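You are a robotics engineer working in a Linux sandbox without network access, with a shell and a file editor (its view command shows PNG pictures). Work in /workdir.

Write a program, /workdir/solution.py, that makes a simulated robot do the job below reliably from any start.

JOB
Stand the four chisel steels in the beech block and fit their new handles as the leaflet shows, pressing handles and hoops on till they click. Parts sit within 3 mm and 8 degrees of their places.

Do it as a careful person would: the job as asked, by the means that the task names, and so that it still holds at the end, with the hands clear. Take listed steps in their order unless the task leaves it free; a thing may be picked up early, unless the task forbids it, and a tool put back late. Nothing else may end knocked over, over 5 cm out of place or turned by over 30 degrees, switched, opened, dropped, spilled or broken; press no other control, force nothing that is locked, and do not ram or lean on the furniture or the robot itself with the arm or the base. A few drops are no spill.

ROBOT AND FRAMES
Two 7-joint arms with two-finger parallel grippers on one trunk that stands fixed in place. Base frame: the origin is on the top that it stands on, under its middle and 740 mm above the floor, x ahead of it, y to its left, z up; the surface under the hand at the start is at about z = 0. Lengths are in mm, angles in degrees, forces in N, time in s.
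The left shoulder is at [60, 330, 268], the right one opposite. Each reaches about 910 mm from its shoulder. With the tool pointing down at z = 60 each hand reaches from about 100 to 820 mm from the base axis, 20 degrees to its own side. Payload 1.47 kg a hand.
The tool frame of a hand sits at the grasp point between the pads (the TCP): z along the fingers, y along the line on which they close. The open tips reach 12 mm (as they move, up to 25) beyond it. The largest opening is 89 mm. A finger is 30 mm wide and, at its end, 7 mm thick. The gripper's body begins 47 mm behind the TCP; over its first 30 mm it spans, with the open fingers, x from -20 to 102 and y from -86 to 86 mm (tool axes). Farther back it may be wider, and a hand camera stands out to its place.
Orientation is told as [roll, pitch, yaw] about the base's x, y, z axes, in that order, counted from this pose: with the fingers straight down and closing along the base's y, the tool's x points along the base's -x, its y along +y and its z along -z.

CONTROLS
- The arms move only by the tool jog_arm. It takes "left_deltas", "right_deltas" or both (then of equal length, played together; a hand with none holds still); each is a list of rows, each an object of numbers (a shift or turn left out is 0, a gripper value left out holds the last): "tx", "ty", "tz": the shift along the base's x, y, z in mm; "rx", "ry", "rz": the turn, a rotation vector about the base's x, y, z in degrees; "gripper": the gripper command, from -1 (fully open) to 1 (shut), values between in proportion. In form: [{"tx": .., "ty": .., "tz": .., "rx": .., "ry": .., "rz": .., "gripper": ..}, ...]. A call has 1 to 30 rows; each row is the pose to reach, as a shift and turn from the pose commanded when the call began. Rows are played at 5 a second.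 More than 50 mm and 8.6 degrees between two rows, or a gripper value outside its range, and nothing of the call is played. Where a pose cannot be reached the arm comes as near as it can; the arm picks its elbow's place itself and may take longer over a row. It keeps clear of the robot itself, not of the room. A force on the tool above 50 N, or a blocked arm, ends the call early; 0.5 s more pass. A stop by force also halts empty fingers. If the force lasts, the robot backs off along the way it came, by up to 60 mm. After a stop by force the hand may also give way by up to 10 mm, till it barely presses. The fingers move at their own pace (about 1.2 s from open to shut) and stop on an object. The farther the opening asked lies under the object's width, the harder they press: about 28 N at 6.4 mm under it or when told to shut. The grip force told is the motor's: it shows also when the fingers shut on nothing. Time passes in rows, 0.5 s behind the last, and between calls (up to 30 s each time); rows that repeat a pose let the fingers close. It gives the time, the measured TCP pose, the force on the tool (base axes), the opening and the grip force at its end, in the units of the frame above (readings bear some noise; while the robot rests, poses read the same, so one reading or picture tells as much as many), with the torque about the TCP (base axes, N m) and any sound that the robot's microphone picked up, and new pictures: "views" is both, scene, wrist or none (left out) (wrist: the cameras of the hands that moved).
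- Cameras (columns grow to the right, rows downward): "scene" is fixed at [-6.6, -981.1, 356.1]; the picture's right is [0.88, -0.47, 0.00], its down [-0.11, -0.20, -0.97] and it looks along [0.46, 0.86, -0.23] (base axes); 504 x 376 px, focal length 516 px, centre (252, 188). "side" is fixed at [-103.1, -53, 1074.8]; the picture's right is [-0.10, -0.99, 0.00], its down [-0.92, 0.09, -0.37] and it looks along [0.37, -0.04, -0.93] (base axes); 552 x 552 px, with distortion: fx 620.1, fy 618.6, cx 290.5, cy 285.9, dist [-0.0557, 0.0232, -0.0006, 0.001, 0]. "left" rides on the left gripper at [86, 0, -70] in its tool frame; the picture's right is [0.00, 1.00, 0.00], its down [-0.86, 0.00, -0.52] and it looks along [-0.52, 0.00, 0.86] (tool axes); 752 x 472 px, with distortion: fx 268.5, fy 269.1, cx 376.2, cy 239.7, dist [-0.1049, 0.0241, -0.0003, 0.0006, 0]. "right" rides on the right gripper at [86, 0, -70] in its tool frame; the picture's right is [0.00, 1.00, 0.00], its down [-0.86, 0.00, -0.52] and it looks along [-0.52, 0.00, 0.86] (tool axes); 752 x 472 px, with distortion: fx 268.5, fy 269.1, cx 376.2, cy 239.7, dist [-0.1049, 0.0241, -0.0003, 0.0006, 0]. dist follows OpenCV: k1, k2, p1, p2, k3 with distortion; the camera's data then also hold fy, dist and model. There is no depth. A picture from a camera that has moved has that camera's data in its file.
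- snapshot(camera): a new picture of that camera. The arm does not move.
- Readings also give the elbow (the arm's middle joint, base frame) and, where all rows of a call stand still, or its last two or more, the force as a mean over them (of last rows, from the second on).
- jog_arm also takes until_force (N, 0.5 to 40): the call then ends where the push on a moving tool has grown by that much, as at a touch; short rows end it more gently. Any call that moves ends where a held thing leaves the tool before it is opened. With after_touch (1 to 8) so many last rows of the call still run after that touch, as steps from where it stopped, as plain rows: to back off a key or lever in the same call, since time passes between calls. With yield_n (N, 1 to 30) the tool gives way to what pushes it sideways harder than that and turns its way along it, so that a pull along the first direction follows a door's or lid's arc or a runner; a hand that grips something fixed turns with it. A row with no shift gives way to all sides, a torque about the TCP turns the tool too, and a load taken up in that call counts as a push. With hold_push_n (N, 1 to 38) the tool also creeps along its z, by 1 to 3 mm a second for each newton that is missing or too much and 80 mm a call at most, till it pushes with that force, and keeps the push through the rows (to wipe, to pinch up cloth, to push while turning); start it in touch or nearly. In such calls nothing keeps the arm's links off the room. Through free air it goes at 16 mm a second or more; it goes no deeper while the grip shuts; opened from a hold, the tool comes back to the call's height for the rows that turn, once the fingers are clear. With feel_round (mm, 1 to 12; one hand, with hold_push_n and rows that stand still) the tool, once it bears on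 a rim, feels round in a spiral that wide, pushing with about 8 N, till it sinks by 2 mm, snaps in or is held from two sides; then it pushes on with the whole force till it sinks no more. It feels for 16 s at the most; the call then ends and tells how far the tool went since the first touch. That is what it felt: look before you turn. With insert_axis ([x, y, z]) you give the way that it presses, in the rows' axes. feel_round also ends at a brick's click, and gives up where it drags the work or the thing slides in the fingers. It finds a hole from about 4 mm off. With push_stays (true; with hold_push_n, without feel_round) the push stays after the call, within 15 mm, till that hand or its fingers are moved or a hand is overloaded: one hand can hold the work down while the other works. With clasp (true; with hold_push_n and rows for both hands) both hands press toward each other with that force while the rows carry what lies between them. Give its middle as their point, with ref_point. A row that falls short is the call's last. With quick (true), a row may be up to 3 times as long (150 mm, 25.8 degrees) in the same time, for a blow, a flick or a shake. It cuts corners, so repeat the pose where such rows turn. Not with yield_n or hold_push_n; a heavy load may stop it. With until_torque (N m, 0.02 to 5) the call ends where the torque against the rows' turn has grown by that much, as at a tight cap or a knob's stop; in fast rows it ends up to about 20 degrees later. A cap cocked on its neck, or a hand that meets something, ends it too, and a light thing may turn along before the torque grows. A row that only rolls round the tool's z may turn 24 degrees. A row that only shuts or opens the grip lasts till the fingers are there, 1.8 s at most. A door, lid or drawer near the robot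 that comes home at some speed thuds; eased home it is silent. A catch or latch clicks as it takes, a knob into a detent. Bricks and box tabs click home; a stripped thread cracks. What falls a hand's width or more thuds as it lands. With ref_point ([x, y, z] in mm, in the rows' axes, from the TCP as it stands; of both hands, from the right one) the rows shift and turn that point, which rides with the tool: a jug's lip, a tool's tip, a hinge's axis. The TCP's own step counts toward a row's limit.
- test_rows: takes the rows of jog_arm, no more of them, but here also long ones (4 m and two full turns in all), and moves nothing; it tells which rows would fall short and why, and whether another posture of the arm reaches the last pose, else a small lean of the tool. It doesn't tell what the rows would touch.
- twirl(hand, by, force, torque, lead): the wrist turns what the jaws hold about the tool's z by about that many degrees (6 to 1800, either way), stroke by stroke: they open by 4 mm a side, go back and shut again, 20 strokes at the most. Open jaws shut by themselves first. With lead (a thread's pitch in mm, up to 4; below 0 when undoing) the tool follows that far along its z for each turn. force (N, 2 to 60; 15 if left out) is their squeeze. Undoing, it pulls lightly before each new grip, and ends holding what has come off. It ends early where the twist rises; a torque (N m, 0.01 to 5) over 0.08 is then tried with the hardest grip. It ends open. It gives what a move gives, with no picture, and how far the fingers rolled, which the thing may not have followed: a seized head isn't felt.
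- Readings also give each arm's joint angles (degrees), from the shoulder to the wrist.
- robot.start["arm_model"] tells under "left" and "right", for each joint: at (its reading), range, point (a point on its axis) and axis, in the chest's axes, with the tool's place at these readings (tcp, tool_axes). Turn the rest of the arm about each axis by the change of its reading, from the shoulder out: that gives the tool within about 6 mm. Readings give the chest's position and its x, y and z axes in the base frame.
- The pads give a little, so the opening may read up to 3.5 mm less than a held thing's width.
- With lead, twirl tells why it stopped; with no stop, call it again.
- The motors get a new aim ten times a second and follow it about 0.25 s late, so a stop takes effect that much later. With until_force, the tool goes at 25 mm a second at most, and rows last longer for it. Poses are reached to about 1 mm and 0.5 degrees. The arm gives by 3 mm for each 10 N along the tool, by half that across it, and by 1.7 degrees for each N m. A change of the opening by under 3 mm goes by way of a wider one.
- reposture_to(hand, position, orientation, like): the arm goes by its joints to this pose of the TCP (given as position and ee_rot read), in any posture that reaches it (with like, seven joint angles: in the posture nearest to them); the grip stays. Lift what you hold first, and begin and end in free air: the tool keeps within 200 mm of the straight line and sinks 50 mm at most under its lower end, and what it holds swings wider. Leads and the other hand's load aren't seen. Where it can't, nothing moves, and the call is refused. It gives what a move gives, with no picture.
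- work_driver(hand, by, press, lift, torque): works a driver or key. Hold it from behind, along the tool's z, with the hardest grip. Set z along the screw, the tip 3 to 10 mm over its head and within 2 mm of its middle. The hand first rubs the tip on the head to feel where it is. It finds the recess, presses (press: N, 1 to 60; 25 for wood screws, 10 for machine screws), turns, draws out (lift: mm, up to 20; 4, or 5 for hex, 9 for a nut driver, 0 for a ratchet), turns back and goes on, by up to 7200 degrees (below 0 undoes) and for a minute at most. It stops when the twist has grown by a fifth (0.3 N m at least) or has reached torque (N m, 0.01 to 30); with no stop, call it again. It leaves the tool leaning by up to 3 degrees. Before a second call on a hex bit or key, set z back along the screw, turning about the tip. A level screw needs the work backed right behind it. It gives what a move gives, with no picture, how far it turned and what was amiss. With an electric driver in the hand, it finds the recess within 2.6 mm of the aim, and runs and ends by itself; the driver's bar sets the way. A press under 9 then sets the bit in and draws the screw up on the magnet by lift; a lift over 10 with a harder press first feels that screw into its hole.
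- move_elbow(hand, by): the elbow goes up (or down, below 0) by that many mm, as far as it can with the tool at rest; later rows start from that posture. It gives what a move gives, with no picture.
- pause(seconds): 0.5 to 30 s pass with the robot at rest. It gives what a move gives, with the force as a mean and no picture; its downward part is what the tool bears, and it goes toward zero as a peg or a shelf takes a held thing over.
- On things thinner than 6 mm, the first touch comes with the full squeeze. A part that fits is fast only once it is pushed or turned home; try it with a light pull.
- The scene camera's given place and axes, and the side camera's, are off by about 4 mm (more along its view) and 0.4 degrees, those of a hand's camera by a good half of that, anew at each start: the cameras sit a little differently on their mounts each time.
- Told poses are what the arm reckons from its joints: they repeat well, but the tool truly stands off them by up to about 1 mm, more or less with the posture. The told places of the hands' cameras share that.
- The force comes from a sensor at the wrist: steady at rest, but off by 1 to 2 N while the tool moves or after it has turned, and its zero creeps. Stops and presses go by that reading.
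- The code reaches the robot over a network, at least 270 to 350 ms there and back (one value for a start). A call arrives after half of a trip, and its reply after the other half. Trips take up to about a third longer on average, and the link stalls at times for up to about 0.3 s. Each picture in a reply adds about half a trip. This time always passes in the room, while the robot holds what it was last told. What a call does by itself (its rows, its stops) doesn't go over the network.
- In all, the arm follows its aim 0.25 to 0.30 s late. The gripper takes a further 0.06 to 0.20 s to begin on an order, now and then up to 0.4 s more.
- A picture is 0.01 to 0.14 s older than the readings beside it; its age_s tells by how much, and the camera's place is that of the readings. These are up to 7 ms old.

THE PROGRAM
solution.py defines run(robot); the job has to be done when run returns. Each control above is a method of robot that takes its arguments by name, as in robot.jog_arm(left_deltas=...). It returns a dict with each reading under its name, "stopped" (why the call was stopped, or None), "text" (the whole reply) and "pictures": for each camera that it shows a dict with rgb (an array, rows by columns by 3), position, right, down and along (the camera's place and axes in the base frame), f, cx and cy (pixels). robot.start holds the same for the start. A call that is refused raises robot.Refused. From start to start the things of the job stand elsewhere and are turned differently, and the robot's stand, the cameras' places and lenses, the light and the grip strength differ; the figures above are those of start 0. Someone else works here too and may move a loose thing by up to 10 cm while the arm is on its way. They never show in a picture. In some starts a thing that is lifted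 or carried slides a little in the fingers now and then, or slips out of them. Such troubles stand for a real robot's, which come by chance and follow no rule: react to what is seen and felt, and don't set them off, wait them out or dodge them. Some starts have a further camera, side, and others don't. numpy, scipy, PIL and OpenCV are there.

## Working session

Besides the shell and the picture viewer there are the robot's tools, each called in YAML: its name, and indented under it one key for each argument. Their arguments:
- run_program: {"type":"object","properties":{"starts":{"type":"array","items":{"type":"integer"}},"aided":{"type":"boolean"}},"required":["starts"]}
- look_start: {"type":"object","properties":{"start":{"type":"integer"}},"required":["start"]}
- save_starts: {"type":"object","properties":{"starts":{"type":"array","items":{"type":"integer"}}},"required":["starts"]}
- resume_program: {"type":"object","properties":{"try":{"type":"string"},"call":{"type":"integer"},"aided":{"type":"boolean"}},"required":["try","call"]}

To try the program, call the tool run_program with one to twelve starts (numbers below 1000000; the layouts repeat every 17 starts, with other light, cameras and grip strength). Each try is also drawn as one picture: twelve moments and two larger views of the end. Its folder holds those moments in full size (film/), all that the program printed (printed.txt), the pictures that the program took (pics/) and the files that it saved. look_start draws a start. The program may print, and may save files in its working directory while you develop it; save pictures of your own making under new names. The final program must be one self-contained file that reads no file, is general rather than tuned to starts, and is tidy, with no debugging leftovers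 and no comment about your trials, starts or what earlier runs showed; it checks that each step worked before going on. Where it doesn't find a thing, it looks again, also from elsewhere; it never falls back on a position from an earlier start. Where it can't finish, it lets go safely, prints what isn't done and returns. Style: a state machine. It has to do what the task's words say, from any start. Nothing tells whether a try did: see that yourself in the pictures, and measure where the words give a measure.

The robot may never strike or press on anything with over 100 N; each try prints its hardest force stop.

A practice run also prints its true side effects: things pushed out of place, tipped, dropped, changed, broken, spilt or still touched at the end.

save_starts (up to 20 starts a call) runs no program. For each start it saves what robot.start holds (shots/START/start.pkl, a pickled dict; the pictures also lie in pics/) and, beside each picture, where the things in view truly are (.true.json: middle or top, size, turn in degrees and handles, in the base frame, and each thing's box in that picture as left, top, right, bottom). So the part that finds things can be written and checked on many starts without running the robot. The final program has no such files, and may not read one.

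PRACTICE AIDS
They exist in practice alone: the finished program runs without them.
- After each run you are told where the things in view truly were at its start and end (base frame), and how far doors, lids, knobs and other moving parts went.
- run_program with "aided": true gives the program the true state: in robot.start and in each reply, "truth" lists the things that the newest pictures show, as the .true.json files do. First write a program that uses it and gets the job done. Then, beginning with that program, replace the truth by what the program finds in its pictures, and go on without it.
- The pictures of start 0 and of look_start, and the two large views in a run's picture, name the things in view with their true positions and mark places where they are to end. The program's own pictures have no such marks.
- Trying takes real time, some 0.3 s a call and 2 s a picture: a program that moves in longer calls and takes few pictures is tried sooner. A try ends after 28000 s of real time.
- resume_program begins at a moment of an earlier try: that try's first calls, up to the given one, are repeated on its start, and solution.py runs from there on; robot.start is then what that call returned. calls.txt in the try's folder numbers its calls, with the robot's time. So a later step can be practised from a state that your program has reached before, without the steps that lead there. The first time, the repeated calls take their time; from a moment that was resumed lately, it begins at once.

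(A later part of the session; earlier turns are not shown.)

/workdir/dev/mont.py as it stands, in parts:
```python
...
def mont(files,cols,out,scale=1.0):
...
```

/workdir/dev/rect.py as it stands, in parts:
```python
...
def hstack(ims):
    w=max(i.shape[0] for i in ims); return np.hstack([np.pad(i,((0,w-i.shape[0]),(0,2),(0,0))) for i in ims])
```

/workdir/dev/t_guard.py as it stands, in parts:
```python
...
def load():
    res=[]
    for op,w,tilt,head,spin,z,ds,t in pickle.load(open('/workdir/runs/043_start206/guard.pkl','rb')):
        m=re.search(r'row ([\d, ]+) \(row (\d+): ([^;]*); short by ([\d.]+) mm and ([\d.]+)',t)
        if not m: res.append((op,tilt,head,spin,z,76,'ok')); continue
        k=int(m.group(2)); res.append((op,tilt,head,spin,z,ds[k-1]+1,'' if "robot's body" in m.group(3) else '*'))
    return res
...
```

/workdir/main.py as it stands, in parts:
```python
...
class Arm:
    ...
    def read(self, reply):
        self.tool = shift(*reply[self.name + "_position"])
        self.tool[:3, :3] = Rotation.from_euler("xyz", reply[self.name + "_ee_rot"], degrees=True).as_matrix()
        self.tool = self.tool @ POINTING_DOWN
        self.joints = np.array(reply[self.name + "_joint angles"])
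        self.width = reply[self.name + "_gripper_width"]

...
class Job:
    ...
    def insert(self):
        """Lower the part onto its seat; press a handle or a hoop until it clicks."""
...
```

```bash
cd /workdir && cp -r src /tmp/src_v12 && cp main.py solution.py && cp main.py /tmp/solution_048.py && python -m pyflakes solution.py 2>&1 | head; python -c "import ast;ast.parse(open('solution.py').read())"
```

```text
python3.13: No module named pyflakes
```

run_program:
  starts: [271,273,259,260,261,262,263,264,265,266,268,272]

```text
start 271: the program ran to its end; ended at 1118 s after 489 calls; force stops 0; side effects: none; picture: runs/048_start271/film.png
truly, at the start (base frame, mm): narrow chisel steel middle [419.0, 285.0, 88.0], turned -90.0 degrees; brass ferrule middle [278.0, 430.0, 20.0], turned 158.0 degrees; medium chisel steel middle [339.0, 365.0, 88.0], turned -90.0 degrees; brass ferrule middle [399.0, 161.0, 20.0], turned 119.0 degrees; wide chisel steel middle [419.0, 365.0, 88.0], turned -90.0 degrees; brass ferrule middle [248.0, 324.0, 20.0], turned -38.0 degrees; broadest chisel steel middle [569.0, 433.0, 7.0], turned -52.0 degrees; brass ferrule middle [130.0, 88.0, 8.0], turned -4.0 degrees; ash handle middle [281.0, -196.0, 69.0], turned -175.0 degrees; steel hoop middle [158.0, 2.0, 14.0], turned -103.0 degrees; boxwood handle middle [43.0, -96.0, 15.0], turned 139.0 degrees; steel hoop middle [426.0, -64.0, 18.0], turned 118.0 degrees; stained handle middle [380.0, -332.0, 69.0], turned -33.0 degrees; steel hoop middle [379.0, 115.0, 18.0], turned -19.0 degrees; walnut handle middle [205.0, -323.0, 27.0], turned 96.0 degrees; steel hoop middle [556.0, -208.0, 6.0], turned 122.0 degrees
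truly, at the end (base frame, mm): narrow chisel steel middle [284.0, 167.0, 100.0], turned -90.0 degrees; brass ferrule middle [284.0, -67.0, 148.0], turned 68.0 degrees; medium chisel steel middle [284.0, 89.0, 100.0], turned -90.0 degrees; brass ferrule middle [283.0, 167.0, 148.0], turned 109.0 degrees; wide chisel steel middle [284.0, 11.0, 100.0], turned -90.0 degrees; brass ferrule middle [284.0, 89.0, 148.0], turned -83.0 degrees; broadest chisel steel middle [284.0, -67.0, 100.0], turned -90.0 degrees; brass ferrule middle [284.0, 11.0, 148.0], turned -35.0 degrees; ash handle middle [283.0, 167.0, 200.0], turned -141.0 degrees; steel hoop middle [283.0, -67.0, 249.0], turned -78.0 degrees; boxwood handle middle [283.0, 89.0, 200.0], turned 166.0 degrees; steel hoop middle [283.0, 89.0, 249.0], turned 133.0 degrees; stained handle middle [284.0, 11.0, 200.0], turned 27.0 degrees; steel hoop middle [282.0, 167.0, 249.0], turned -20.0 degrees; walnut handle middle [284.0, -67.0, 200.0], turned 165.0 degrees; steel hoop middle [284.0, 11.0, 249.0], turned 165.0 degrees
the 10 mm steel stopped 42 mm short of its seat
approach: no way found for the right arm
All four chisels are fitted.

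start 273: the program ran to its end; ended at 1029 s after 449 calls; force stops 0; side effects: none; picture: runs/048_start273/film.png
truly, at the start (base frame, mm): narrow chisel steel middle [419.0, 385.0, 88.0], turned -90.0 degrees; brass ferrule middle [314.0, 557.0, 8.0], turned -158.0 degrees; medium chisel steel middle [339.0, 465.0, 88.0], turned -90.0 degrees; brass ferrule middle [200.0, 133.0, 20.0], turned 142.0 degrees; wide chisel steel middle [419.0, 465.0, 88.0], turned -90.0 degrees; brass ferrule middle [379.0, 509.0, 20.0], turned -171.0 degrees; broadest chisel steel middle [458.0, 86.0, 19.0], turned -175.0 degrees; brass ferrule middle [397.0, 153.0, 20.0], turned 154.0 degrees; ash handle middle [123.0, -9.0, 57.0], turned 42.0 degrees; steel hoop middle [90.0, -209.0, 6.0], turned 66.0 degrees; boxwood handle middle [515.0, -101.0, 57.0], turned 74.0 degrees; steel hoop middle [410.0, 57.0, 18.0], turned 85.0 degrees; stained handle middle [459.0, -139.0, 69.0], turned -158.0 degrees; steel hoop middle [172.0, 219.0, 18.0], turned -173.0 degrees; walnut handle middle [382.0, -140.0, 69.0], turned 137.0 degrees; steel hoop middle [364.0, 84.0, 18.0], turned -26.0 degrees
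truly, at the end (base frame, mm): narrow chisel steel middle [284.0, 267.0, 100.0], turned -90.0 degrees; brass ferrule middle [287.0, 33.0, 148.0], turned 112.0 degrees; medium chisel steel middle [284.0, 189.0, 100.0], turned -90.0 degrees; brass ferrule middle [285.0, 189.0, 148.0], turned 129.0 degrees; wide chisel steel middle [284.0, 111.0, 100.0], turned -90.0 degrees; brass ferrule middle [284.0, 111.0, 148.0], turned 114.0 degrees; broadest chisel steel middle [286.0, 33.0, 100.0], turned -90.0 degrees; brass ferrule middle [285.0, 267.0, 148.0], turned 169.0 degrees; ash handle middle [284.0, 267.0, 200.0], turned -3.0 degrees; steel hoop middle [284.0, 111.0, 249.0], turned 112.0 degrees; boxwood handle middle [284.0, 189.0, 200.0], turned 120.0 degrees; steel hoop middle [284.0, 189.0, 249.0], turned 101.0 degrees; stained handle middle [284.0, 111.0, 200.0], turned -113.0 degrees; steel hoop middle [287.0, 33.0, 249.0], turned -173.0 degrees; walnut handle middle [287.0, 33.0, 200.0], turned 167.0 degrees; steel hoop middle [284.0, 267.0, 249.0], turned 4.0 degrees
align: the 30 mm steel doesn't sit in the fingers as it should
locate: the left arm was stopped: stopped in row 9 (left hand): the arm was blocked (arm near the robot's body); the commanded pose is now the measured one
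All four chisels are fitted.

start 259: the program ran to its end; ended at 1009 s after 449 calls; force stops 0; side effects: none; picture: runs/048_start259/film.png
truly, at the start (base frame, mm): narrow chisel steel middle [469.0, 235.0, 88.0], turned -90.0 degrees; brass ferrule middle [388.0, 358.0, 20.0], turned 153.0 degrees; medium chisel steel middle [389.0, 315.0, 88.0], turned -90.0 degrees; brass ferrule middle [466.0, 17.0, 20.0], turned -176.0 degrees; wide chisel steel middle [469.0, 315.0, 88.0], turned -90.0 degrees; brass ferrule middle [340.0, 263.0, 20.0], turned -130.0 degrees; broadest chisel steel middle [423.0, 187.0, 19.0], turned 170.0 degrees; brass ferrule middle [235.0, 259.0, 20.0], turned 131.0 degrees; ash handle middle [220.0, -319.0, 69.0], turned -129.0 degrees; steel hoop middle [339.0, -198.0, 18.0], turned -80.0 degrees; boxwood handle middle [247.0, -133.0, 69.0], turned 15.0 degrees; steel hoop middle [437.0, -376.0, 18.0], turned -7.0 degrees; stained handle middle [232.0, -49.0, 69.0], turned -98.0 degrees; steel hoop middle [445.0, -251.0, 18.0], turned -56.0 degrees; walnut handle middle [462.0, -74.0, 69.0], turned 121.0 degrees; steel hoop middle [252.0, -397.0, 14.0], turned 73.0 degrees
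truly, at the end (base frame, mm): narrow chisel steel middle [335.0, 117.0, 100.0], turned -86.0 degrees; brass ferrule middle [334.0, -39.0, 148.0], turned 94.0 degrees; medium chisel steel middle [336.0, 39.0, 100.0], turned -90.0 degrees; brass ferrule middle [334.0, -117.0, 148.0], turned -174.0 degrees; wide chisel steel middle [334.0, -39.0, 100.0], turned -90.0 degrees; brass ferrule middle [336.0, 39.0, 148.0], turned -160.0 degrees; broadest chisel steel middle [334.0, -117.0, 100.0], turned 90.0 degrees; brass ferrule middle [336.0, 117.0, 148.0], turned 116.0 degrees; ash handle middle [336.0, 117.0, 200.0], turned -39.0 degrees; steel hoop middle [337.0, 117.0, 249.0], turned -49.0 degrees; boxwood handle middle [336.0, 39.0, 200.0], turned 14.0 degrees; steel hoop middle [334.0, -39.0, 249.0], turned 54.0 degrees; stained handle middle [334.0, -39.0, 200.0], turned -114.0 degrees; steel hoop middle [336.0, 39.0, 249.0], turned -11.0 degrees; walnut handle middle [334.0, -117.0, 200.0], turned 120.0 degrees; steel hoop middle [334.0, -117.0, 249.0], turned 32.0 degrees
a ferrule is not where it was
All four chisels are fitted.

start 260: the program ran to its end; ended at 1238 s after 538 calls; force stops 0; side effects: none; picture: runs/048_start260/film.png
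truly, at the start (base frame, mm): narrow chisel steel middle [469.0, 135.0, 88.0], turned -90.0 degrees; brass ferrule middle [393.0, 281.0, 20.0], turned 178.0 degrees; medium chisel steel middle [389.0, 215.0, 88.0], turned -90.0 degrees; brass ferrule middle [271.0, 305.0, 12.0], turned -1.0 degrees; wide chisel steel middle [469.0, 215.0, 88.0], turned -90.0 degrees; brass ferrule middle [288.0, 92.0, 20.0], turned 154.0 degrees; broadest chisel steel middle [234.0, -37.0, 16.0], turned -51.0 degrees; brass ferrule middle [171.0, 44.0, 8.0], turned 8.0 degrees; ash handle middle [157.0, -128.0, 15.0], turned 79.0 degrees; steel hoop middle [249.0, -366.0, 18.0], turned 14.0 degrees; boxwood handle middle [424.0, -391.0, 69.0], turned -143.0 degrees; steel hoop middle [152.0, -225.0, 6.0], turned 19.0 degrees; stained handle middle [430.0, -182.0, 69.0], turned 146.0 degrees; steel hoop middle [470.0, -485.0, 18.0], turned -37.0 degrees; walnut handle middle [225.0, -481.0, 69.0], turned -178.0 degrees; steel hoop middle [181.0, -311.0, 6.0], turned 58.0 degrees
truly, at the end (base frame, mm): narrow chisel steel middle [334.0, 17.0, 100.0], turned -90.0 degrees; brass ferrule middle [335.0, -139.0, 148.0], turned 133.0 degrees; medium chisel steel middle [334.0, -61.0, 100.0], turned -90.0 degrees; brass ferrule middle [334.0, -218.0, 148.0], turned 105.0 degrees; wide chisel steel middle [334.0, -139.0, 100.0], turned -90.0 degrees; brass ferrule middle [334.0, 16.0, 148.0], turned 153.0 degrees; broadest chisel steel middle [334.0, -217.0, 100.0], turned -90.0 degrees; brass ferrule middle [334.0, -61.0, 148.0], turned 21.0 degrees; ash handle middle [333.0, 17.0, 200.0], turned 45.0 degrees; steel hoop middle [333.0, 17.0, 249.0], turned 74.0 degrees; boxwood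 handle middle [334.0, -61.0, 200.0], turned -100.0 degrees; steel hoop middle [334.0, -139.0, 249.0], turned 64.0 degrees; stained handle middle [334.0, -139.0, 200.0], turned 160.0 degrees; steel hoop middle [333.0, -217.0, 249.0], turned 8.0 degrees; walnut handle middle [334.0, -217.0, 200.0], turned -164.0 degrees; steel hoop middle [333.0, -61.0, 249.0], turned 86.0 degrees
the hoop stopped 16 mm short of its seat
All four chisels are fitted.

start 261: the program ran to its end; ended at 1118 s after 479 calls; force stops 0; side effects: none; picture: runs/048_start261/film.png
truly, at the start (base frame, mm): narrow chisel steel middle [469.0, 235.0, 88.0], turned -90.0 degrees; brass ferrule middle [263.0, 346.0, 20.0], turned 100.0 degrees; medium chisel steel middle [389.0, 315.0, 88.0], turned -90.0 degrees; brass ferrule middle [251.0, -27.0, 20.0], turned -47.0 degrees; wide chisel steel middle [469.0, 315.0, 88.0], turned -90.0 degrees; brass ferrule middle [242.0, 198.0, 20.0], turned -90.0 degrees; broadest chisel steel middle [217.0, 154.0, 15.0], turned -123.0 degrees; brass ferrule middle [422.0, 13.0, 20.0], turned -170.0 degrees; ash handle middle [534.0, -252.0, 57.0], turned -85.0 degrees; steel hoop middle [471.0, -340.0, 18.0], turned -104.0 degrees; boxwood handle middle [496.0, -133.0, 69.0], turned -96.0 degrees; steel hoop middle [182.0, -341.0, 6.0], turned -85.0 degrees; stained handle middle [171.0, -171.0, 57.0], turned 102.0 degrees; steel hoop middle [244.0, -96.0, 18.0], turned -145.0 degrees; walnut handle middle [433.0, -47.0, 69.0], turned 2.0 degrees; steel hoop middle [371.0, -220.0, 18.0], turned -156.0 degrees
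truly, at the end (base frame, mm): narrow chisel steel middle [334.0, 117.0, 100.0], turned -88.0 degrees; brass ferrule middle [334.0, 117.0, 148.0], turned 53.0 degrees; medium chisel steel middle [334.0, 40.0, 100.0], turned -90.0 degrees; brass ferrule middle [334.0, 40.0, 148.0], turned -48.0 degrees; wide chisel steel middle [334.0, -39.0, 100.0], turned -90.0 degrees; brass ferrule middle [335.0, -116.0, 148.0], turned -119.0 degrees; broadest chisel steel middle [336.0, -116.0, 100.0], turned 90.0 degrees; brass ferrule middle [334.0, -38.0, 148.0], turned 175.0 degrees; ash handle middle [333.0, 117.0, 200.0], turned -41.0 degrees; steel hoop middle [332.0, 117.0, 249.0], turned -45.0 degrees; boxwood handle middle [333.0, 40.0, 200.0], turned -67.0 degrees; steel hoop middle [336.0, -116.0, 249.0], turned 0.0 degrees; stained handle middle [334.0, -39.0, 200.0], turned 12.0 degrees; steel hoop middle [333.0, -39.0, 249.0], turned -145.0 degrees; walnut handle middle [336.0, -116.0, 200.0], turned -13.0 degrees; steel hoop middle [333.0, 40.0, 249.0], turned -125.0 degrees
All four chisels are fitted.

start 262: the program ran to its end; ended at 1227 s after 533 calls; force stops 0; side effects: none; picture: runs/048_start262/film.png
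truly, at the start (base frame, mm): narrow chisel steel middle [469.0, 135.0, 88.0], turned -90.0 degrees; brass ferrule middle [171.0, 86.0, 8.0], turned 127.0 degrees; medium chisel steel middle [389.0, 215.0, 88.0], turned -90.0 degrees; brass ferrule middle [525.0, 162.0, 13.0], turned 63.0 degrees; wide chisel steel middle [469.0, 215.0, 88.0], turned -90.0 degrees; brass ferrule middle [546.0, 209.0, 8.0], turned 68.0 degrees; broadest chisel steel middle [502.0, 301.0, 10.0], turned -99.0 degrees; brass ferrule middle [156.0, 203.0, 8.0], turned -20.0 degrees; ash handle middle [447.0, -117.0, 69.0], turned 76.0 degrees; steel hoop middle [220.0, -146.0, 18.0], turned -157.0 degrees; boxwood handle middle [464.0, -238.0, 69.0], turned 21.0 degrees; steel hoop middle [414.0, -284.0, 18.0], turned 89.0 degrees; stained handle middle [466.0, -59.0, 69.0], turned -174.0 degrees; steel hoop middle [208.0, -309.0, 14.0], turned 37.0 degrees; walnut handle middle [463.0, -183.0, 69.0], turned 71.0 degrees; steel hoop middle [244.0, -484.0, 18.0], turned -121.0 degrees
truly, at the end (base frame, mm): narrow chisel steel middle [334.0, 18.0, 100.0], turned -90.0 degrees; brass ferrule middle [334.0, -139.0, 148.0], turned 82.0 degrees; medium chisel steel middle [334.0, -60.0, 100.0], turned -90.0 degrees; brass ferrule middle [336.0, -217.0, 148.0], turned -128.0 degrees; wide chisel steel middle [335.0, -139.0, 100.0], turned -90.0 degrees; brass ferrule middle [334.0, -60.0, 148.0], turned 24.0 degrees; broadest chisel steel middle [336.0, -217.0, 100.0], turned -90.0 degrees; brass ferrule middle [335.0, 17.0, 148.0], turned -20.0 degrees; ash handle middle [334.0, 18.0, 200.0], turned 91.0 degrees; steel hoop middle [334.0, -139.0, 249.0], turned -141.0 degrees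; boxwood handle middle [334.0, -60.0, 200.0], turned 50.0 degrees; steel hoop middle [334.0, 18.0, 249.0], turned 135.0 degrees; stained handle middle [334.0, -139.0, 200.0], turned -174.0 degrees; steel hoop middle [335.0, -217.0, 249.0], turned 41.0 degrees; walnut handle middle [335.0, -217.0, 200.0], turned 71.0 degrees; steel hoop middle [333.0, -60.0, 249.0], turned -30.0 degrees
take: the fingers did not get hold of the 30 mm steel
a 30 mm steel is not where it was
a hoop is not where it was
All four chisels are fitted.

start 263: the program ran to its end; ended at 1172 s after 480 calls; force stops 0; side effects: none; picture: runs/048_start263/film.png
truly, at the start (base frame, mm): narrow chisel steel middle [419.0, 285.0, 88.0], turned -90.0 degrees; brass ferrule middle [201.0, 386.0, 20.0], turned -105.0 degrees; medium chisel steel middle [339.0, 365.0, 88.0], turned -90.0 degrees; brass ferrule middle [517.0, 371.0, 8.0], turned -27.0 degrees; wide chisel steel middle [419.0, 365.0, 88.0], turned -90.0 degrees; brass ferrule middle [340.0, 417.0, 20.0], turned 70.0 degrees; broadest chisel steel middle [405.0, 484.0, 12.0], turned 11.0 degrees; brass ferrule middle [420.0, 216.0, 20.0], turned 94.0 degrees; ash handle middle [139.0, 66.0, 57.0], turned 143.0 degrees; steel hoop middle [200.0, 8.0, 18.0], turned 154.0 degrees; boxwood handle middle [413.0, -89.0, 69.0], turned 180.0 degrees; steel hoop middle [84.0, -210.0, 6.0], turned 93.0 degrees; stained handle middle [370.0, -198.0, 69.0], turned -174.0 degrees; steel hoop middle [334.0, -144.0, 18.0], turned -40.0 degrees; walnut handle middle [452.0, -331.0, 69.0], turned -146.0 degrees; steel hoop middle [216.0, -348.0, 14.0], turned 32.0 degrees
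truly, at the end (base frame, mm): narrow chisel steel middle [284.0, 167.0, 100.0], turned -90.0 degrees; brass ferrule middle [284.0, 11.0, 148.0], turned 178.0 degrees; medium chisel steel middle [284.0, 89.0, 100.0], turned -90.0 degrees; brass ferrule middle [285.0, -67.0, 148.0], turned -81.0 degrees; wide chisel steel middle [284.0, 11.0, 100.0], turned -90.0 degrees; brass ferrule middle [284.0, 89.0, 148.0], turned 8.0 degrees; broadest chisel steel middle [284.0, -67.0, 100.0], turned -90.0 degrees; brass ferrule middle [285.0, 167.0, 148.0], turned 81.0 degrees; ash handle middle [284.0, 167.0, 200.0], turned 173.0 degrees; steel hoop middle [284.0, 89.0, 249.0], turned 167.0 degrees; boxwood handle middle [284.0, 89.0, 200.0], turned -167.0 degrees; steel hoop middle [285.0, 11.0, 249.0], turned 124.0 degrees; stained handle middle [285.0, 11.0, 200.0], turned -139.0 degrees; steel hoop middle [284.0, 167.0, 249.0], turned -10.0 degrees; walnut handle middle [284.0, -67.0, 200.0], turned -100.0 degrees; steel hoop middle [284.0, -67.0, 249.0], turned 98.0 degrees
take: the left arm was stopped: stopped in row 7 (left hand): the held thing left the tool; the commanded pose is now the measured one
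a 30 mm steel is not where it was
a hoop is not where it was
All four chisels are fitted.

start 264: the program ran to its end; ended at 1319 s after 537 calls; force stops 0; side effects: none; picture: runs/048_start264/film.png
truly, at the start (base frame, mm): narrow chisel steel middle [469.0, 385.0, 88.0], turned -90.0 degrees; brass ferrule middle [201.0, 119.0, 8.0], turned -102.0 degrees; medium chisel steel middle [389.0, 465.0, 88.0], turned -90.0 degrees; brass ferrule middle [397.0, 536.0, 20.0], turned -118.0 degrees; wide chisel steel middle [469.0, 465.0, 88.0], turned -90.0 degrees; brass ferrule middle [163.0, 367.0, 8.0], turned 171.0 degrees; broadest chisel steel middle [434.0, 217.0, 21.0], turned 133.0 degrees; brass ferrule middle [533.0, 464.0, 8.0], turned -45.0 degrees; ash handle middle [326.0, -194.0, 69.0], turned 3.0 degrees; steel hoop middle [125.0, 211.0, 6.0], turned -14.0 degrees; boxwood handle middle [432.0, 136.0, 69.0], turned 58.0 degrees; steel hoop middle [437.0, -295.0, 6.0], turned 178.0 degrees; stained handle middle [329.0, -49.0, 69.0], turned 54.0 degrees; steel hoop middle [229.0, 68.0, 18.0], turned -89.0 degrees; walnut handle middle [174.0, 64.0, 57.0], turned 57.0 degrees; steel hoop middle [412.0, -143.0, 18.0], turned 38.0 degrees
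truly, at the end (base frame, mm): narrow chisel steel middle [335.0, 268.0, 100.0], turned -90.0 degrees; brass ferrule middle [335.0, 111.0, 148.0], turned -85.0 degrees; medium chisel steel middle [336.0, 189.0, 100.0], turned -90.0 degrees; brass ferrule middle [335.0, 33.0, 148.0], turned 170.0 degrees; wide chisel steel middle [335.0, 111.0, 100.0], turned 90.0 degrees; brass ferrule middle [336.0, 267.0, 148.0], turned 138.0 degrees; broadest chisel steel middle [334.0, 33.0, 100.0], turned 90.0 degrees; brass ferrule middle [335.0, 189.0, 148.0], turned -89.0 degrees; ash handle middle [336.0, 268.0, 200.0], turned 46.0 degrees; steel hoop middle [337.0, 189.0, 249.0], turned 16.0 degrees; boxwood handle middle [336.0, 189.0, 200.0], turned 53.0 degrees; steel hoop middle [334.0, 33.0, 249.0], turned -136.0 degrees; stained handle middle [336.0, 111.0, 200.0], turned 70.0 degrees; steel hoop middle [336.0, 111.0, 249.0], turned -75.0 degrees; walnut handle middle [334.0, 33.0, 200.0], turned 71.0 degrees; steel hoop middle [336.0, 268.0, 249.0], turned 81.0 degrees
carry: the left arm was stopped: stopped in row 1 (left hand): the held thing left the tool; the commanded pose is now the measured one
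a 22 mm steel is not where it was
carry: the left arm was stopped: stopped in row 13 (left hand): the held thing left the tool; the commanded pose is now the measured one
a 22 mm steel is not where it was
align: the 22 mm steel doesn't sit in the fingers as it should
align: the 30 mm steel doesn't sit in the fingers as it should
All four chisels are fitted.

start 265: the program ran to its end; ended at 1074 s after 459 calls; force stops 0; side effects: none; picture: runs/048_start265/film.png
truly, at the start (base frame, mm): narrow chisel steel middle [471.0, 135.0, 88.0], turned -90.0 degrees; brass ferrule middle [283.0, 252.0, 20.0], turned -26.0 degrees; medium chisel steel middle [391.0, 215.0, 88.0], turned -90.0 degrees; brass ferrule middle [530.0, 298.0, 11.0], turned -53.0 degrees; wide chisel steel middle [471.0, 215.0, 88.0], turned -90.0 degrees; brass ferrule middle [344.0, 165.0, 20.0], turned 178.0 degrees; broadest chisel steel middle [457.0, 272.0, 19.0], turned 70.0 degrees; brass ferrule middle [227.0, -107.0, 20.0], turned 174.0 degrees; ash handle middle [461.0, -72.0, 69.0], turned -42.0 degrees; steel hoop middle [117.0, -199.0, 6.0], turned -2.0 degrees; boxwood handle middle [531.0, -418.0, 57.0], turned -19.0 degrees; steel hoop middle [336.0, -487.0, 18.0], turned 87.0 degrees; stained handle middle [385.0, -371.0, 69.0], turned -39.0 degrees; steel hoop middle [450.0, -471.0, 18.0], turned -66.0 degrees; walnut handle middle [486.0, -290.0, 69.0], turned -179.0 degrees; steel hoop middle [418.0, -179.0, 18.0], turned -126.0 degrees
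truly, at the end (base frame, mm): narrow chisel steel middle [336.0, 17.0, 100.0], turned -90.0 degrees; brass ferrule middle [335.0, -61.0, 148.0], turned -53.0 degrees; medium chisel steel middle [334.0, -60.0, 100.0], turned -90.0 degrees; brass ferrule middle [335.0, -217.0, 148.0], turned -29.0 degrees; wide chisel steel middle [334.0, -139.0, 100.0], turned -90.0 degrees; brass ferrule middle [336.0, 18.0, 148.0], turned 165.0 degrees; broadest chisel steel middle [335.0, -217.0, 100.0], turned -90.0 degrees; brass ferrule middle [334.0, -139.0, 148.0], turned -171.0 degrees; ash handle middle [336.0, 17.0, 200.0], turned -26.0 degrees; steel hoop middle [334.0, -60.0, 249.0], turned -15.0 degrees; boxwood handle middle [334.0, -60.0, 200.0], turned 43.0 degrees; steel hoop middle [334.0, -139.0, 249.0], turned 148.0 degrees; stained handle middle [334.0, -139.0, 200.0], turned 6.0 degrees; steel hoop middle [337.0, 17.0, 249.0], turned 11.0 degrees; walnut handle middle [334.0, -217.0, 200.0], turned -164.0 degrees; steel hoop middle [334.0, -217.0, 249.0], turned -127.0 degrees
a hoop is not where it was
All four chisels are fitted.

start 266: the program ran to its end; ended at 948 s after 412 calls; force stops 0; side effects: none; picture: runs/048_start266/film.png
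truly, at the start (base frame, mm): narrow chisel steel middle [419.0, 235.0, 88.0], turned -90.0 degrees; brass ferrule middle [191.0, 9.0, 20.0], turned 144.0 degrees; medium chisel steel middle [339.0, 315.0, 88.0], turned -90.0 degrees; brass ferrule middle [124.0, 137.0, 8.0], turned 48.0 degrees; wide chisel steel middle [419.0, 315.0, 88.0], turned -90.0 degrees; brass ferrule middle [293.0, 333.0, 20.0], turned -56.0 degrees; broadest chisel steel middle [220.0, 314.0, 19.0], turned 49.0 degrees; brass ferrule middle [405.0, 13.0, 20.0], turned -100.0 degrees; ash handle middle [133.0, 12.0, 57.0], turned -115.0 degrees; steel hoop middle [271.0, -384.0, 18.0], turned -6.0 degrees; boxwood handle middle [393.0, -143.0, 69.0], turned -118.0 degrees; steel hoop middle [202.0, -343.0, 18.0], turned 97.0 degrees; stained handle middle [393.0, -34.0, 69.0], turned -23.0 degrees; steel hoop middle [173.0, -122.0, 18.0], turned -38.0 degrees; walnut handle middle [514.0, -297.0, 57.0], turned -109.0 degrees; steel hoop middle [420.0, -433.0, 6.0], turned -30.0 degrees
truly, at the end (base frame, mm): narrow chisel steel middle [284.0, 117.0, 100.0], turned -90.0 degrees; brass ferrule middle [285.0, 40.0, 148.0], turned 162.0 degrees; medium chisel steel middle [284.0, 39.0, 100.0], turned -90.0 degrees; brass ferrule middle [286.0, -117.0, 148.0], turned 3.0 degrees; wide chisel steel middle [284.0, -39.0, 100.0], turned -90.0 degrees; brass ferrule middle [284.0, 117.0, 148.0], turned -101.0 degrees; broadest chisel steel middle [286.0, -117.0, 100.0], turned 90.0 degrees; brass ferrule middle [285.0, -38.0, 148.0], turned -119.0 degrees; ash handle middle [284.0, 117.0, 200.0], turned -85.0 degrees; steel hoop middle [284.0, -39.0, 249.0], turned 54.0 degrees; boxwood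 handle middle [284.0, 39.0, 200.0], turned -88.0 degrees; steel hoop middle [284.0, 39.0, 249.0], turned 157.0 degrees; stained handle middle [284.0, -39.0, 200.0], turned -8.0 degrees; steel hoop middle [287.0, -117.0, 249.0], turned -23.0 degrees; walnut handle middle [286.0, -117.0, 200.0], turned -63.0 degrees; steel hoop middle [283.0, 117.0, 249.0], turned 46.0 degrees
All four chisels are fitted.

start 268: the program ran to its end; ended at 3539 s after 1476 calls; force stops 0; side effects: none; picture: runs/048_start268/film.png
truly, at the start (base frame, mm): narrow chisel steel middle [469.0, 335.0, 88.0], turned -90.0 degrees; brass ferrule middle [185.0, 388.0, 8.0], turned -116.0 degrees; medium chisel steel middle [389.0, 415.0, 88.0], turned -90.0 degrees; brass ferrule middle [285.0, 447.0, 20.0], turned -110.0 degrees; wide chisel steel middle [469.0, 415.0, 88.0], turned -90.0 degrees; brass ferrule middle [205.0, 118.0, 14.0], turned -52.0 degrees; broadest chisel steel middle [487.0, 29.0, 19.0], turned -27.0 degrees; brass ferrule middle [445.0, 112.0, 20.0], turned 49.0 degrees; ash handle middle [510.0, -61.0, 69.0], turned 7.0 degrees; steel hoop middle [223.0, -293.0, 14.0], turned 100.0 degrees; boxwood handle middle [187.0, -103.0, 57.0], turned -29.0 degrees; steel hoop middle [485.0, -242.0, 18.0], turned -1.0 degrees; stained handle middle [175.0, 82.0, 19.0], turned -67.0 degrees; steel hoop middle [330.0, -255.0, 18.0], turned -171.0 degrees; walnut handle middle [324.0, -311.0, 57.0], turned 14.0 degrees; steel hoop middle [237.0, -20.0, 18.0], turned -26.0 degrees
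truly, at the end (base frame, mm): narrow chisel steel middle [336.0, 217.0, 100.0], turned -90.0 degrees; brass ferrule middle [338.0, 139.0, 148.0], turned -177.0 degrees; medium chisel steel middle [336.0, 139.0, 100.0], turned -90.0 degrees; brass ferrule middle [338.0, 218.0, 148.0], turned -155.0 degrees; wide chisel steel middle [336.0, 61.0, 100.0], turned -90.0 degrees; brass ferrule middle [450.0, -21.0, 24.0], turned -14.0 degrees; broadest chisel steel middle [426.0, -63.0, 20.0], turned -29.0 degrees; brass ferrule middle [338.0, 62.0, 148.0], turned 34.0 degrees; ash handle middle [340.0, 217.0, 199.0], turned 22.0 degrees; steel hoop middle [464.0, -41.0, 26.0], turned -84.0 degrees; boxwood handle middle [340.0, 139.0, 199.0], turned 17.0 degrees; steel hoop middle [341.0, 217.0, 249.0], turned 13.0 degrees; stained handle middle [340.0, 61.0, 199.0], turned 150.0 degrees; steel hoop middle [341.0, 61.0, 249.0], turned -101.0 degrees; walnut handle middle [475.0, 24.0, 28.0], turned 148.0 degrees; steel hoop middle [341.0, 139.0, 249.0], turned -26.0 degrees
take: the left fingers were stopped: stopped in row 2 (left hand): the held thing left the tool; the commanded pose is now the measured one
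take: the fingers did not get hold of the 30 mm steel
a ferrule is not where it was
carry: the left arm was stopped: stopped in row 17 (left hand): the held thing left the tool; the commanded pose is now the measured one
a hoop is not where it was
carry: the right arm was stopped: stopped in row 28 (right hand): the held thing left the tool; the commanded pose is now the measured one
a hoop is not where it was
align: slot 4 doesn't show as it should
align: slot 4 doesn't show as it should
align: slot 4 doesn't show as it should
align: slot 4 doesn't show as it should
align: slot 4 doesn't show as it should
align: slot 4 doesn't show as it should
align: slot 4 doesn't show as it should
align: slot 4 doesn't show as it should
align: slot 4 doesn't show as it should
align: slot 4 doesn't show as it should
align: slot 4 doesn't show as it should
align: slot 4 doesn't show as it should
set_down: the hoop has swung in the fingers
align: slot 4 doesn't show as it should
align: slot 4 doesn't show as it should
align: slot 4 doesn't show as it should
align: slot 4 doesn't show as it should
align: slot 4 doesn't show as it should
a hoop is not where it was
a hoop is not where it was
a hoop is not where it was
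a hoop is not where it was
a hoop is not where it was
a hoop is not where it was
a hoop is not where it was
a hoop is not where it was
a hoop is not where it was
align: slot 4 doesn't show as it should
align: slot 4 doesn't show as it should
align: slot 4 doesn't show as it should
Not done: hoop in slot 4

start 272: the program ran to its end; ended at 1124 s after 480 calls; force stops 0; side effects: none; picture: runs/048_start272/film.png
truly, at the start (base frame, mm): narrow chisel steel middle [469.0, 135.0, 88.0], turned -90.0 degrees; brass ferrule middle [468.0, 275.0, 20.0], turned -151.0 degrees; medium chisel steel middle [389.0, 215.0, 88.0], turned -90.0 degrees; brass ferrule middle [503.0, 96.0, 20.0], turned 45.0 degrees; wide chisel steel middle [469.0, 215.0, 88.0], turned -90.0 degrees; brass ferrule middle [233.0, -12.0, 20.0], turned -133.0 degrees; broadest chisel steel middle [483.0, 26.0, 19.0], turned -176.0 degrees; brass ferrule middle [166.0, 217.0, 8.0], turned -59.0 degrees; ash handle middle [351.0, -335.0, 69.0], turned -56.0 degrees; steel hoop middle [434.0, -87.0, 18.0], turned -14.0 degrees; boxwood handle middle [482.0, -314.0, 69.0], turned 111.0 degrees; steel hoop middle [523.0, -434.0, 14.0], turned -63.0 degrees; stained handle middle [158.0, -248.0, 15.0], turned -92.0 degrees; steel hoop middle [323.0, -442.0, 18.0], turned -139.0 degrees; walnut handle middle [259.0, -429.0, 69.0], turned 76.0 degrees; steel hoop middle [243.0, -140.0, 18.0], turned 48.0 degrees
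truly, at the end (base frame, mm): narrow chisel steel middle [334.0, 17.0, 100.0], turned -90.0 degrees; brass ferrule middle [336.0, -217.0, 148.0], turned 150.0 degrees; medium chisel steel middle [336.0, -60.0, 100.0], turned -90.0 degrees; brass ferrule middle [336.0, -60.0, 148.0], turned 31.0 degrees; wide chisel steel middle [334.0, -139.0, 100.0], turned -90.0 degrees; brass ferrule middle [335.0, 17.0, 148.0], turned -146.0 degrees; broadest chisel steel middle [336.0, -217.0, 100.0], turned -90.0 degrees; brass ferrule middle [334.0, -139.0, 148.0], turned -29.0 degrees; ash handle middle [334.0, 17.0, 200.0], turned -11.0 degrees; steel hoop middle [336.0, -60.0, 249.0], turned 1.0 degrees; boxwood handle middle [336.0, -60.0, 200.0], turned 156.0 degrees; steel hoop middle [336.0, -217.0, 249.0], turned 66.0 degrees; stained handle middle [334.0, -139.0, 200.0], turned 148.0 degrees; steel hoop middle [334.0, 17.0, 249.0], turned -64.0 degrees; walnut handle middle [336.0, -217.0, 200.0], turned 76.0 degrees; steel hoop middle [334.0, -139.0, 249.0], turned 63.0 degrees
All four chisels are fitted.
```

```bash
cd /workdir && head -5 runs/048_start268/calls.txt | cut -c1-300; grep -n "left the tool\|blocked" runs/048_start268/calls.txt runs/048_start273/calls.txt | cut -c1-400; ls runs/048_start268/pics | wc -l; ls runs/048_start268/film
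```

```text
1 5.9 s jog_arm
2 8.0 s reposture_to
3 8.5 s test_rows
4 10.8 s jog_arm
5 11.4 s test_rows
916
00_0s.png
01_49s.png
02_178s.png
03_284s.png
04_489s.png
05_779s.png
06_1185s.png
07_1462s.png
08_1797s.png
09_2215s.png
10_3082s.png
11_3539s.png
```

View /workdir/runs/048_start268/film.png

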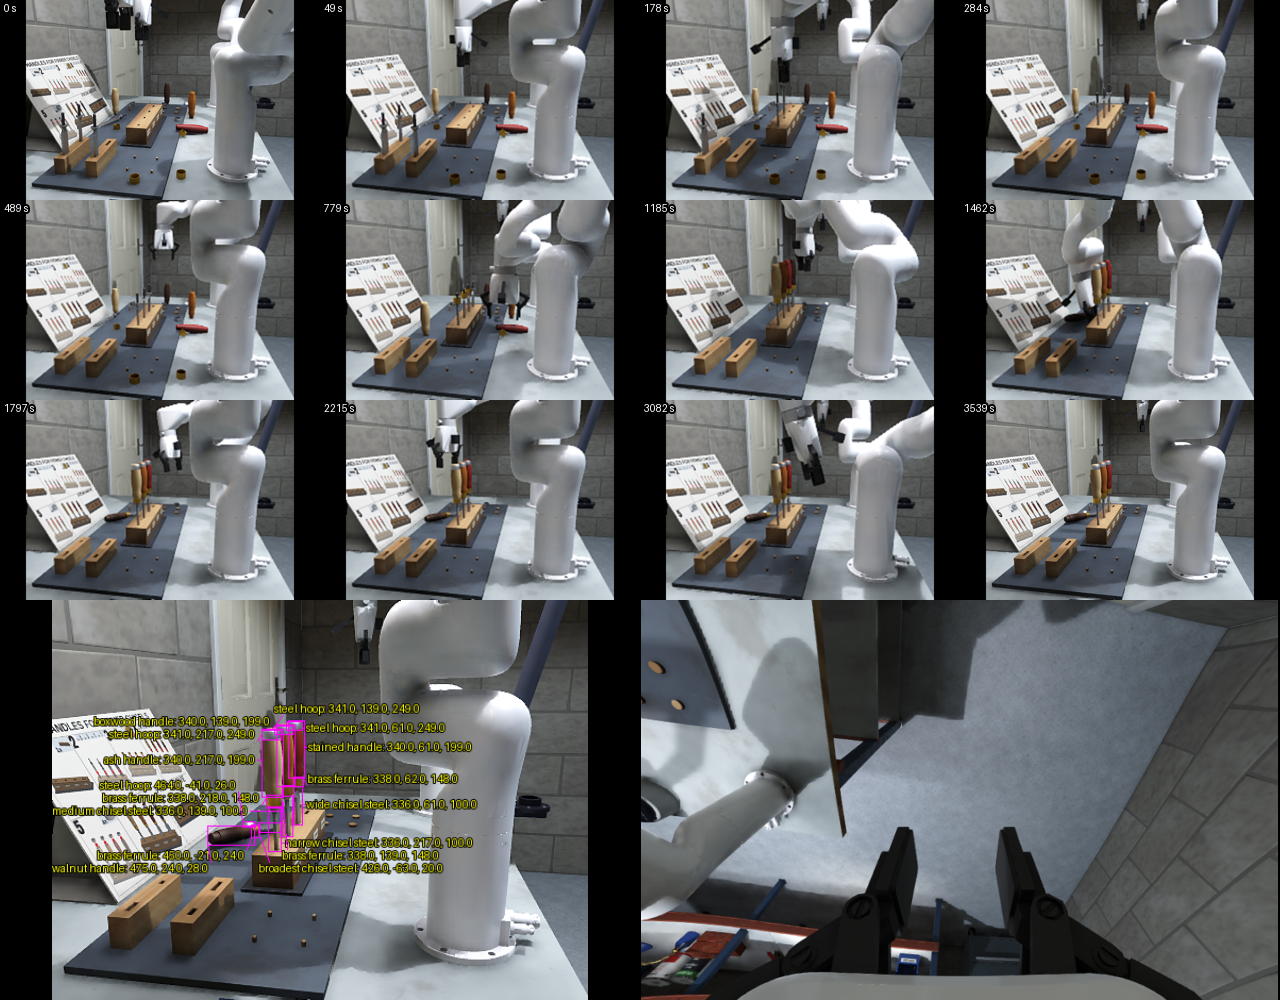

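```bash
cd /workdir/runs/048_start268 && ls pics | grep png | awk -F_ '$1>=470 && $1<=660' | tr '\n' ' '; echo; awk '$2>1170 && $2<1470' calls.txt | tr '\n' ';' | sed 's/ s / /g; s/jog_arm/j/g; s/test_rows/t/g'; echo; cat /workdir/dev/mont.py | head -30
```

```text
475_right.png 483_left.png 490_left.png 493_left.png 502_right.png 506_right.png 513_right.png 520_right.png 522_right.png 529_left.png 537_left.png 541_left.png 543_left.png 546_left.png 548_left.png 552_right.png 554_right.png 558_right.png 561_right.png 563_right.png 567_right.png 574_right.png 580_left.png 583_left.png 587_right.png 590_right.png 592_right.png 594_right.png 597_right.png 604_right.png 612_right.png 615_right.png 618_right.png 625_right.png 627_right.png 635_left.png 637_left.png 640_left.png 649_left.png 651_left.png 659_right.png 
472 1171.5 j;473 1176.5 j;474 1178.0 reposture_to;475 1178.4 t;476 1185.5 j;477 1187.8 j;478 1189.5 move_elbow;479 1189.9 t;480 1191.4 j;481 1194.3 j;482 1196.5 j;483 1198.8 j;484 1199.2 t;485 1203.3 j;486 1205.8 j;487 1207.3 j;488 1207.8 t;489 1210.9 j;490 1211.5 t;491 1215.4 j;492 1216.1 t;493 1223.0 j;494 1224.9 j;495 1225.6 t;496 1229.1 j;497 1235.1 j;498 1237.2 reposture_to;499 1237.7 t;500 1243.2 j;501 1243.9 t;502 1248.4 j;503 1250.2 move_elbow;504 1250.7 t;505 1254.6 j;506 1256.3 move_elbow;507 1256.9 t;508 1261.6 j;509 1262.4 t;510 1267.9 j;511 1271.8 j;512 1272.2 t;513 1279.1 j;514 1281.2 j;515 1281.9 t;516 1283.4 j;517 1288.5 j;518 1290.4 j;519 1292.6 j;520 1293.0 t;521 1299.5 j;522 1301.8 j;523 1303.4 j;524 1309.8 j;525 1311.1 reposture_to;526 1311.5 t;527 1317.6 j;528 1318.3 t;529 1323.8 j;530 1329.8 j;531 1331.1 reposture_to;532 1331.5 t;533 1337.0 j;534 1338.9 move_elbow;535 1339.4 t;536 1344.1 j;537 1345.8 t;538 1348.9 j;539 1349.6 t;540 1354.3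 j;541 1357.5 j;542 1357.9 t;543 1363.8 j;544 1364.4 t;545 1365.9 j;546 1369.0 j;547 1371.1 j;548 1373.4 j;549 1373.8 t;550 1378.1 j;551 1378.7 t;552 1380.6 j;553 1383.8 j;554 1385.8 j;555 1387.3 j;556 1387.8 t;557 1391.1 j;558 1391.7 t;559 1398.7 j;560 1401.4 j;561 1404.4 j;562 1404.8 t;563 1406.9 j;564 1407.5 t;565 1409.0 j;566 1412.1 j;567 1414.2 j;568 1416.3 j;569 1416.8 t;570 1419.9 j;571 1420.4 t;572 1422.2 j;573 1424.3 j;574 1427.5 j;575 1429.5 j;576 1431.2 j;577 1437.8 j;578 1440.3 reposture_to;579 1440.7 t;580 1446.5 j;581 1447.2 t;582 1449.4 j;583 1452.3 j;584 1452.7 t;585 1456.0 j;586 1456.6 t;587 1458.1 j;588 1461.6 j;589 1463.1 j;590 1465.2 j;591 1467.5 j;592 1467.9 t;
import sys,cv2,numpy as np
def mont(files,cols,out,scale=1.0):
    ims=[cv2.imread(f) if isinstance(f,str) else f for f in files]
    ims=[cv2.resize(i,None,fx=scale,fy=scale,interpolation=cv2.INTER_AREA if scale<1 else cv2.INTER_CUBIC) for i in ims]
    h=max(i.shape[0] for i in ims); w=max(i.shape[1] for i in ims)
    rows=(len(ims)+cols-1)//cols
    M=np.zeros((rows*h,cols*w,3),np.uint8)
    for k,i in enumerate(ims):
        M[(k//cols)*h:(k//cols)*h+i.shape[0],(k%cols)*w:(k%cols)*w+i.shape[1]]=i
    cv2.imwrite(out,M)
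if __name__=='__main__':
    mont(sys.argv[4:],int(sys.argv[2]),sys.argv[1],float(sys.argv[3]))
```

```bash
cd /workdir/runs/048_start268 && python - <<'E'
import cv2,numpy as np
a=[cv2.imread('film/'+f) for f in ('06_1185s.png','07_1462s.png')]
cv2.imwrite('/tmp/f268.png',np.hstack([cv2.resize(i,None,fx=1.5,fy=1.5) for i in a]))
E
```

```text
(no output)
```

View /tmp/f268.png

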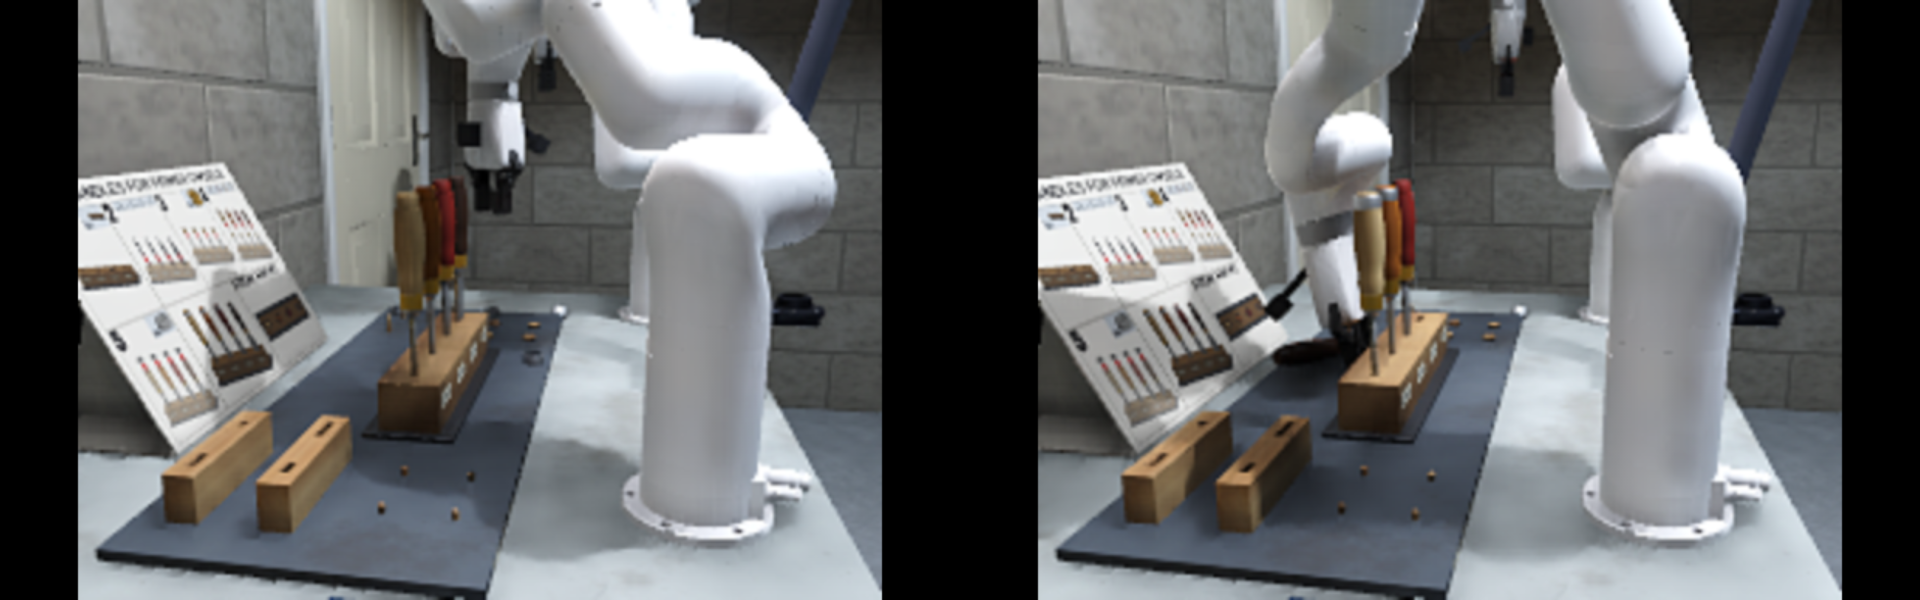

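```bash
cd /workdir/runs/048_start268 && python - <<'E'
import cv2,numpy as np,json,glob,sys
sys.path.insert(0,'/workdir/dev'); from mont import mont
fs=[f for f in sorted(glob.glob('pics/*.png')) if 475<=int(f[5:].split('_')[0])<=583]
ims=[]
for f in fs:
    i=cv2.imread(f); j=json.load(open(f[:-4]+'.json')); cv2.putText(i,f[5:-4]+str(np.round(j['position'])),(5,30),0,0.9,(0,255,255),2); ims.append(i)
print(len(ims)); mont(ims,5,'/tmp/m268.png',0.52)
E
```

```text
24
```

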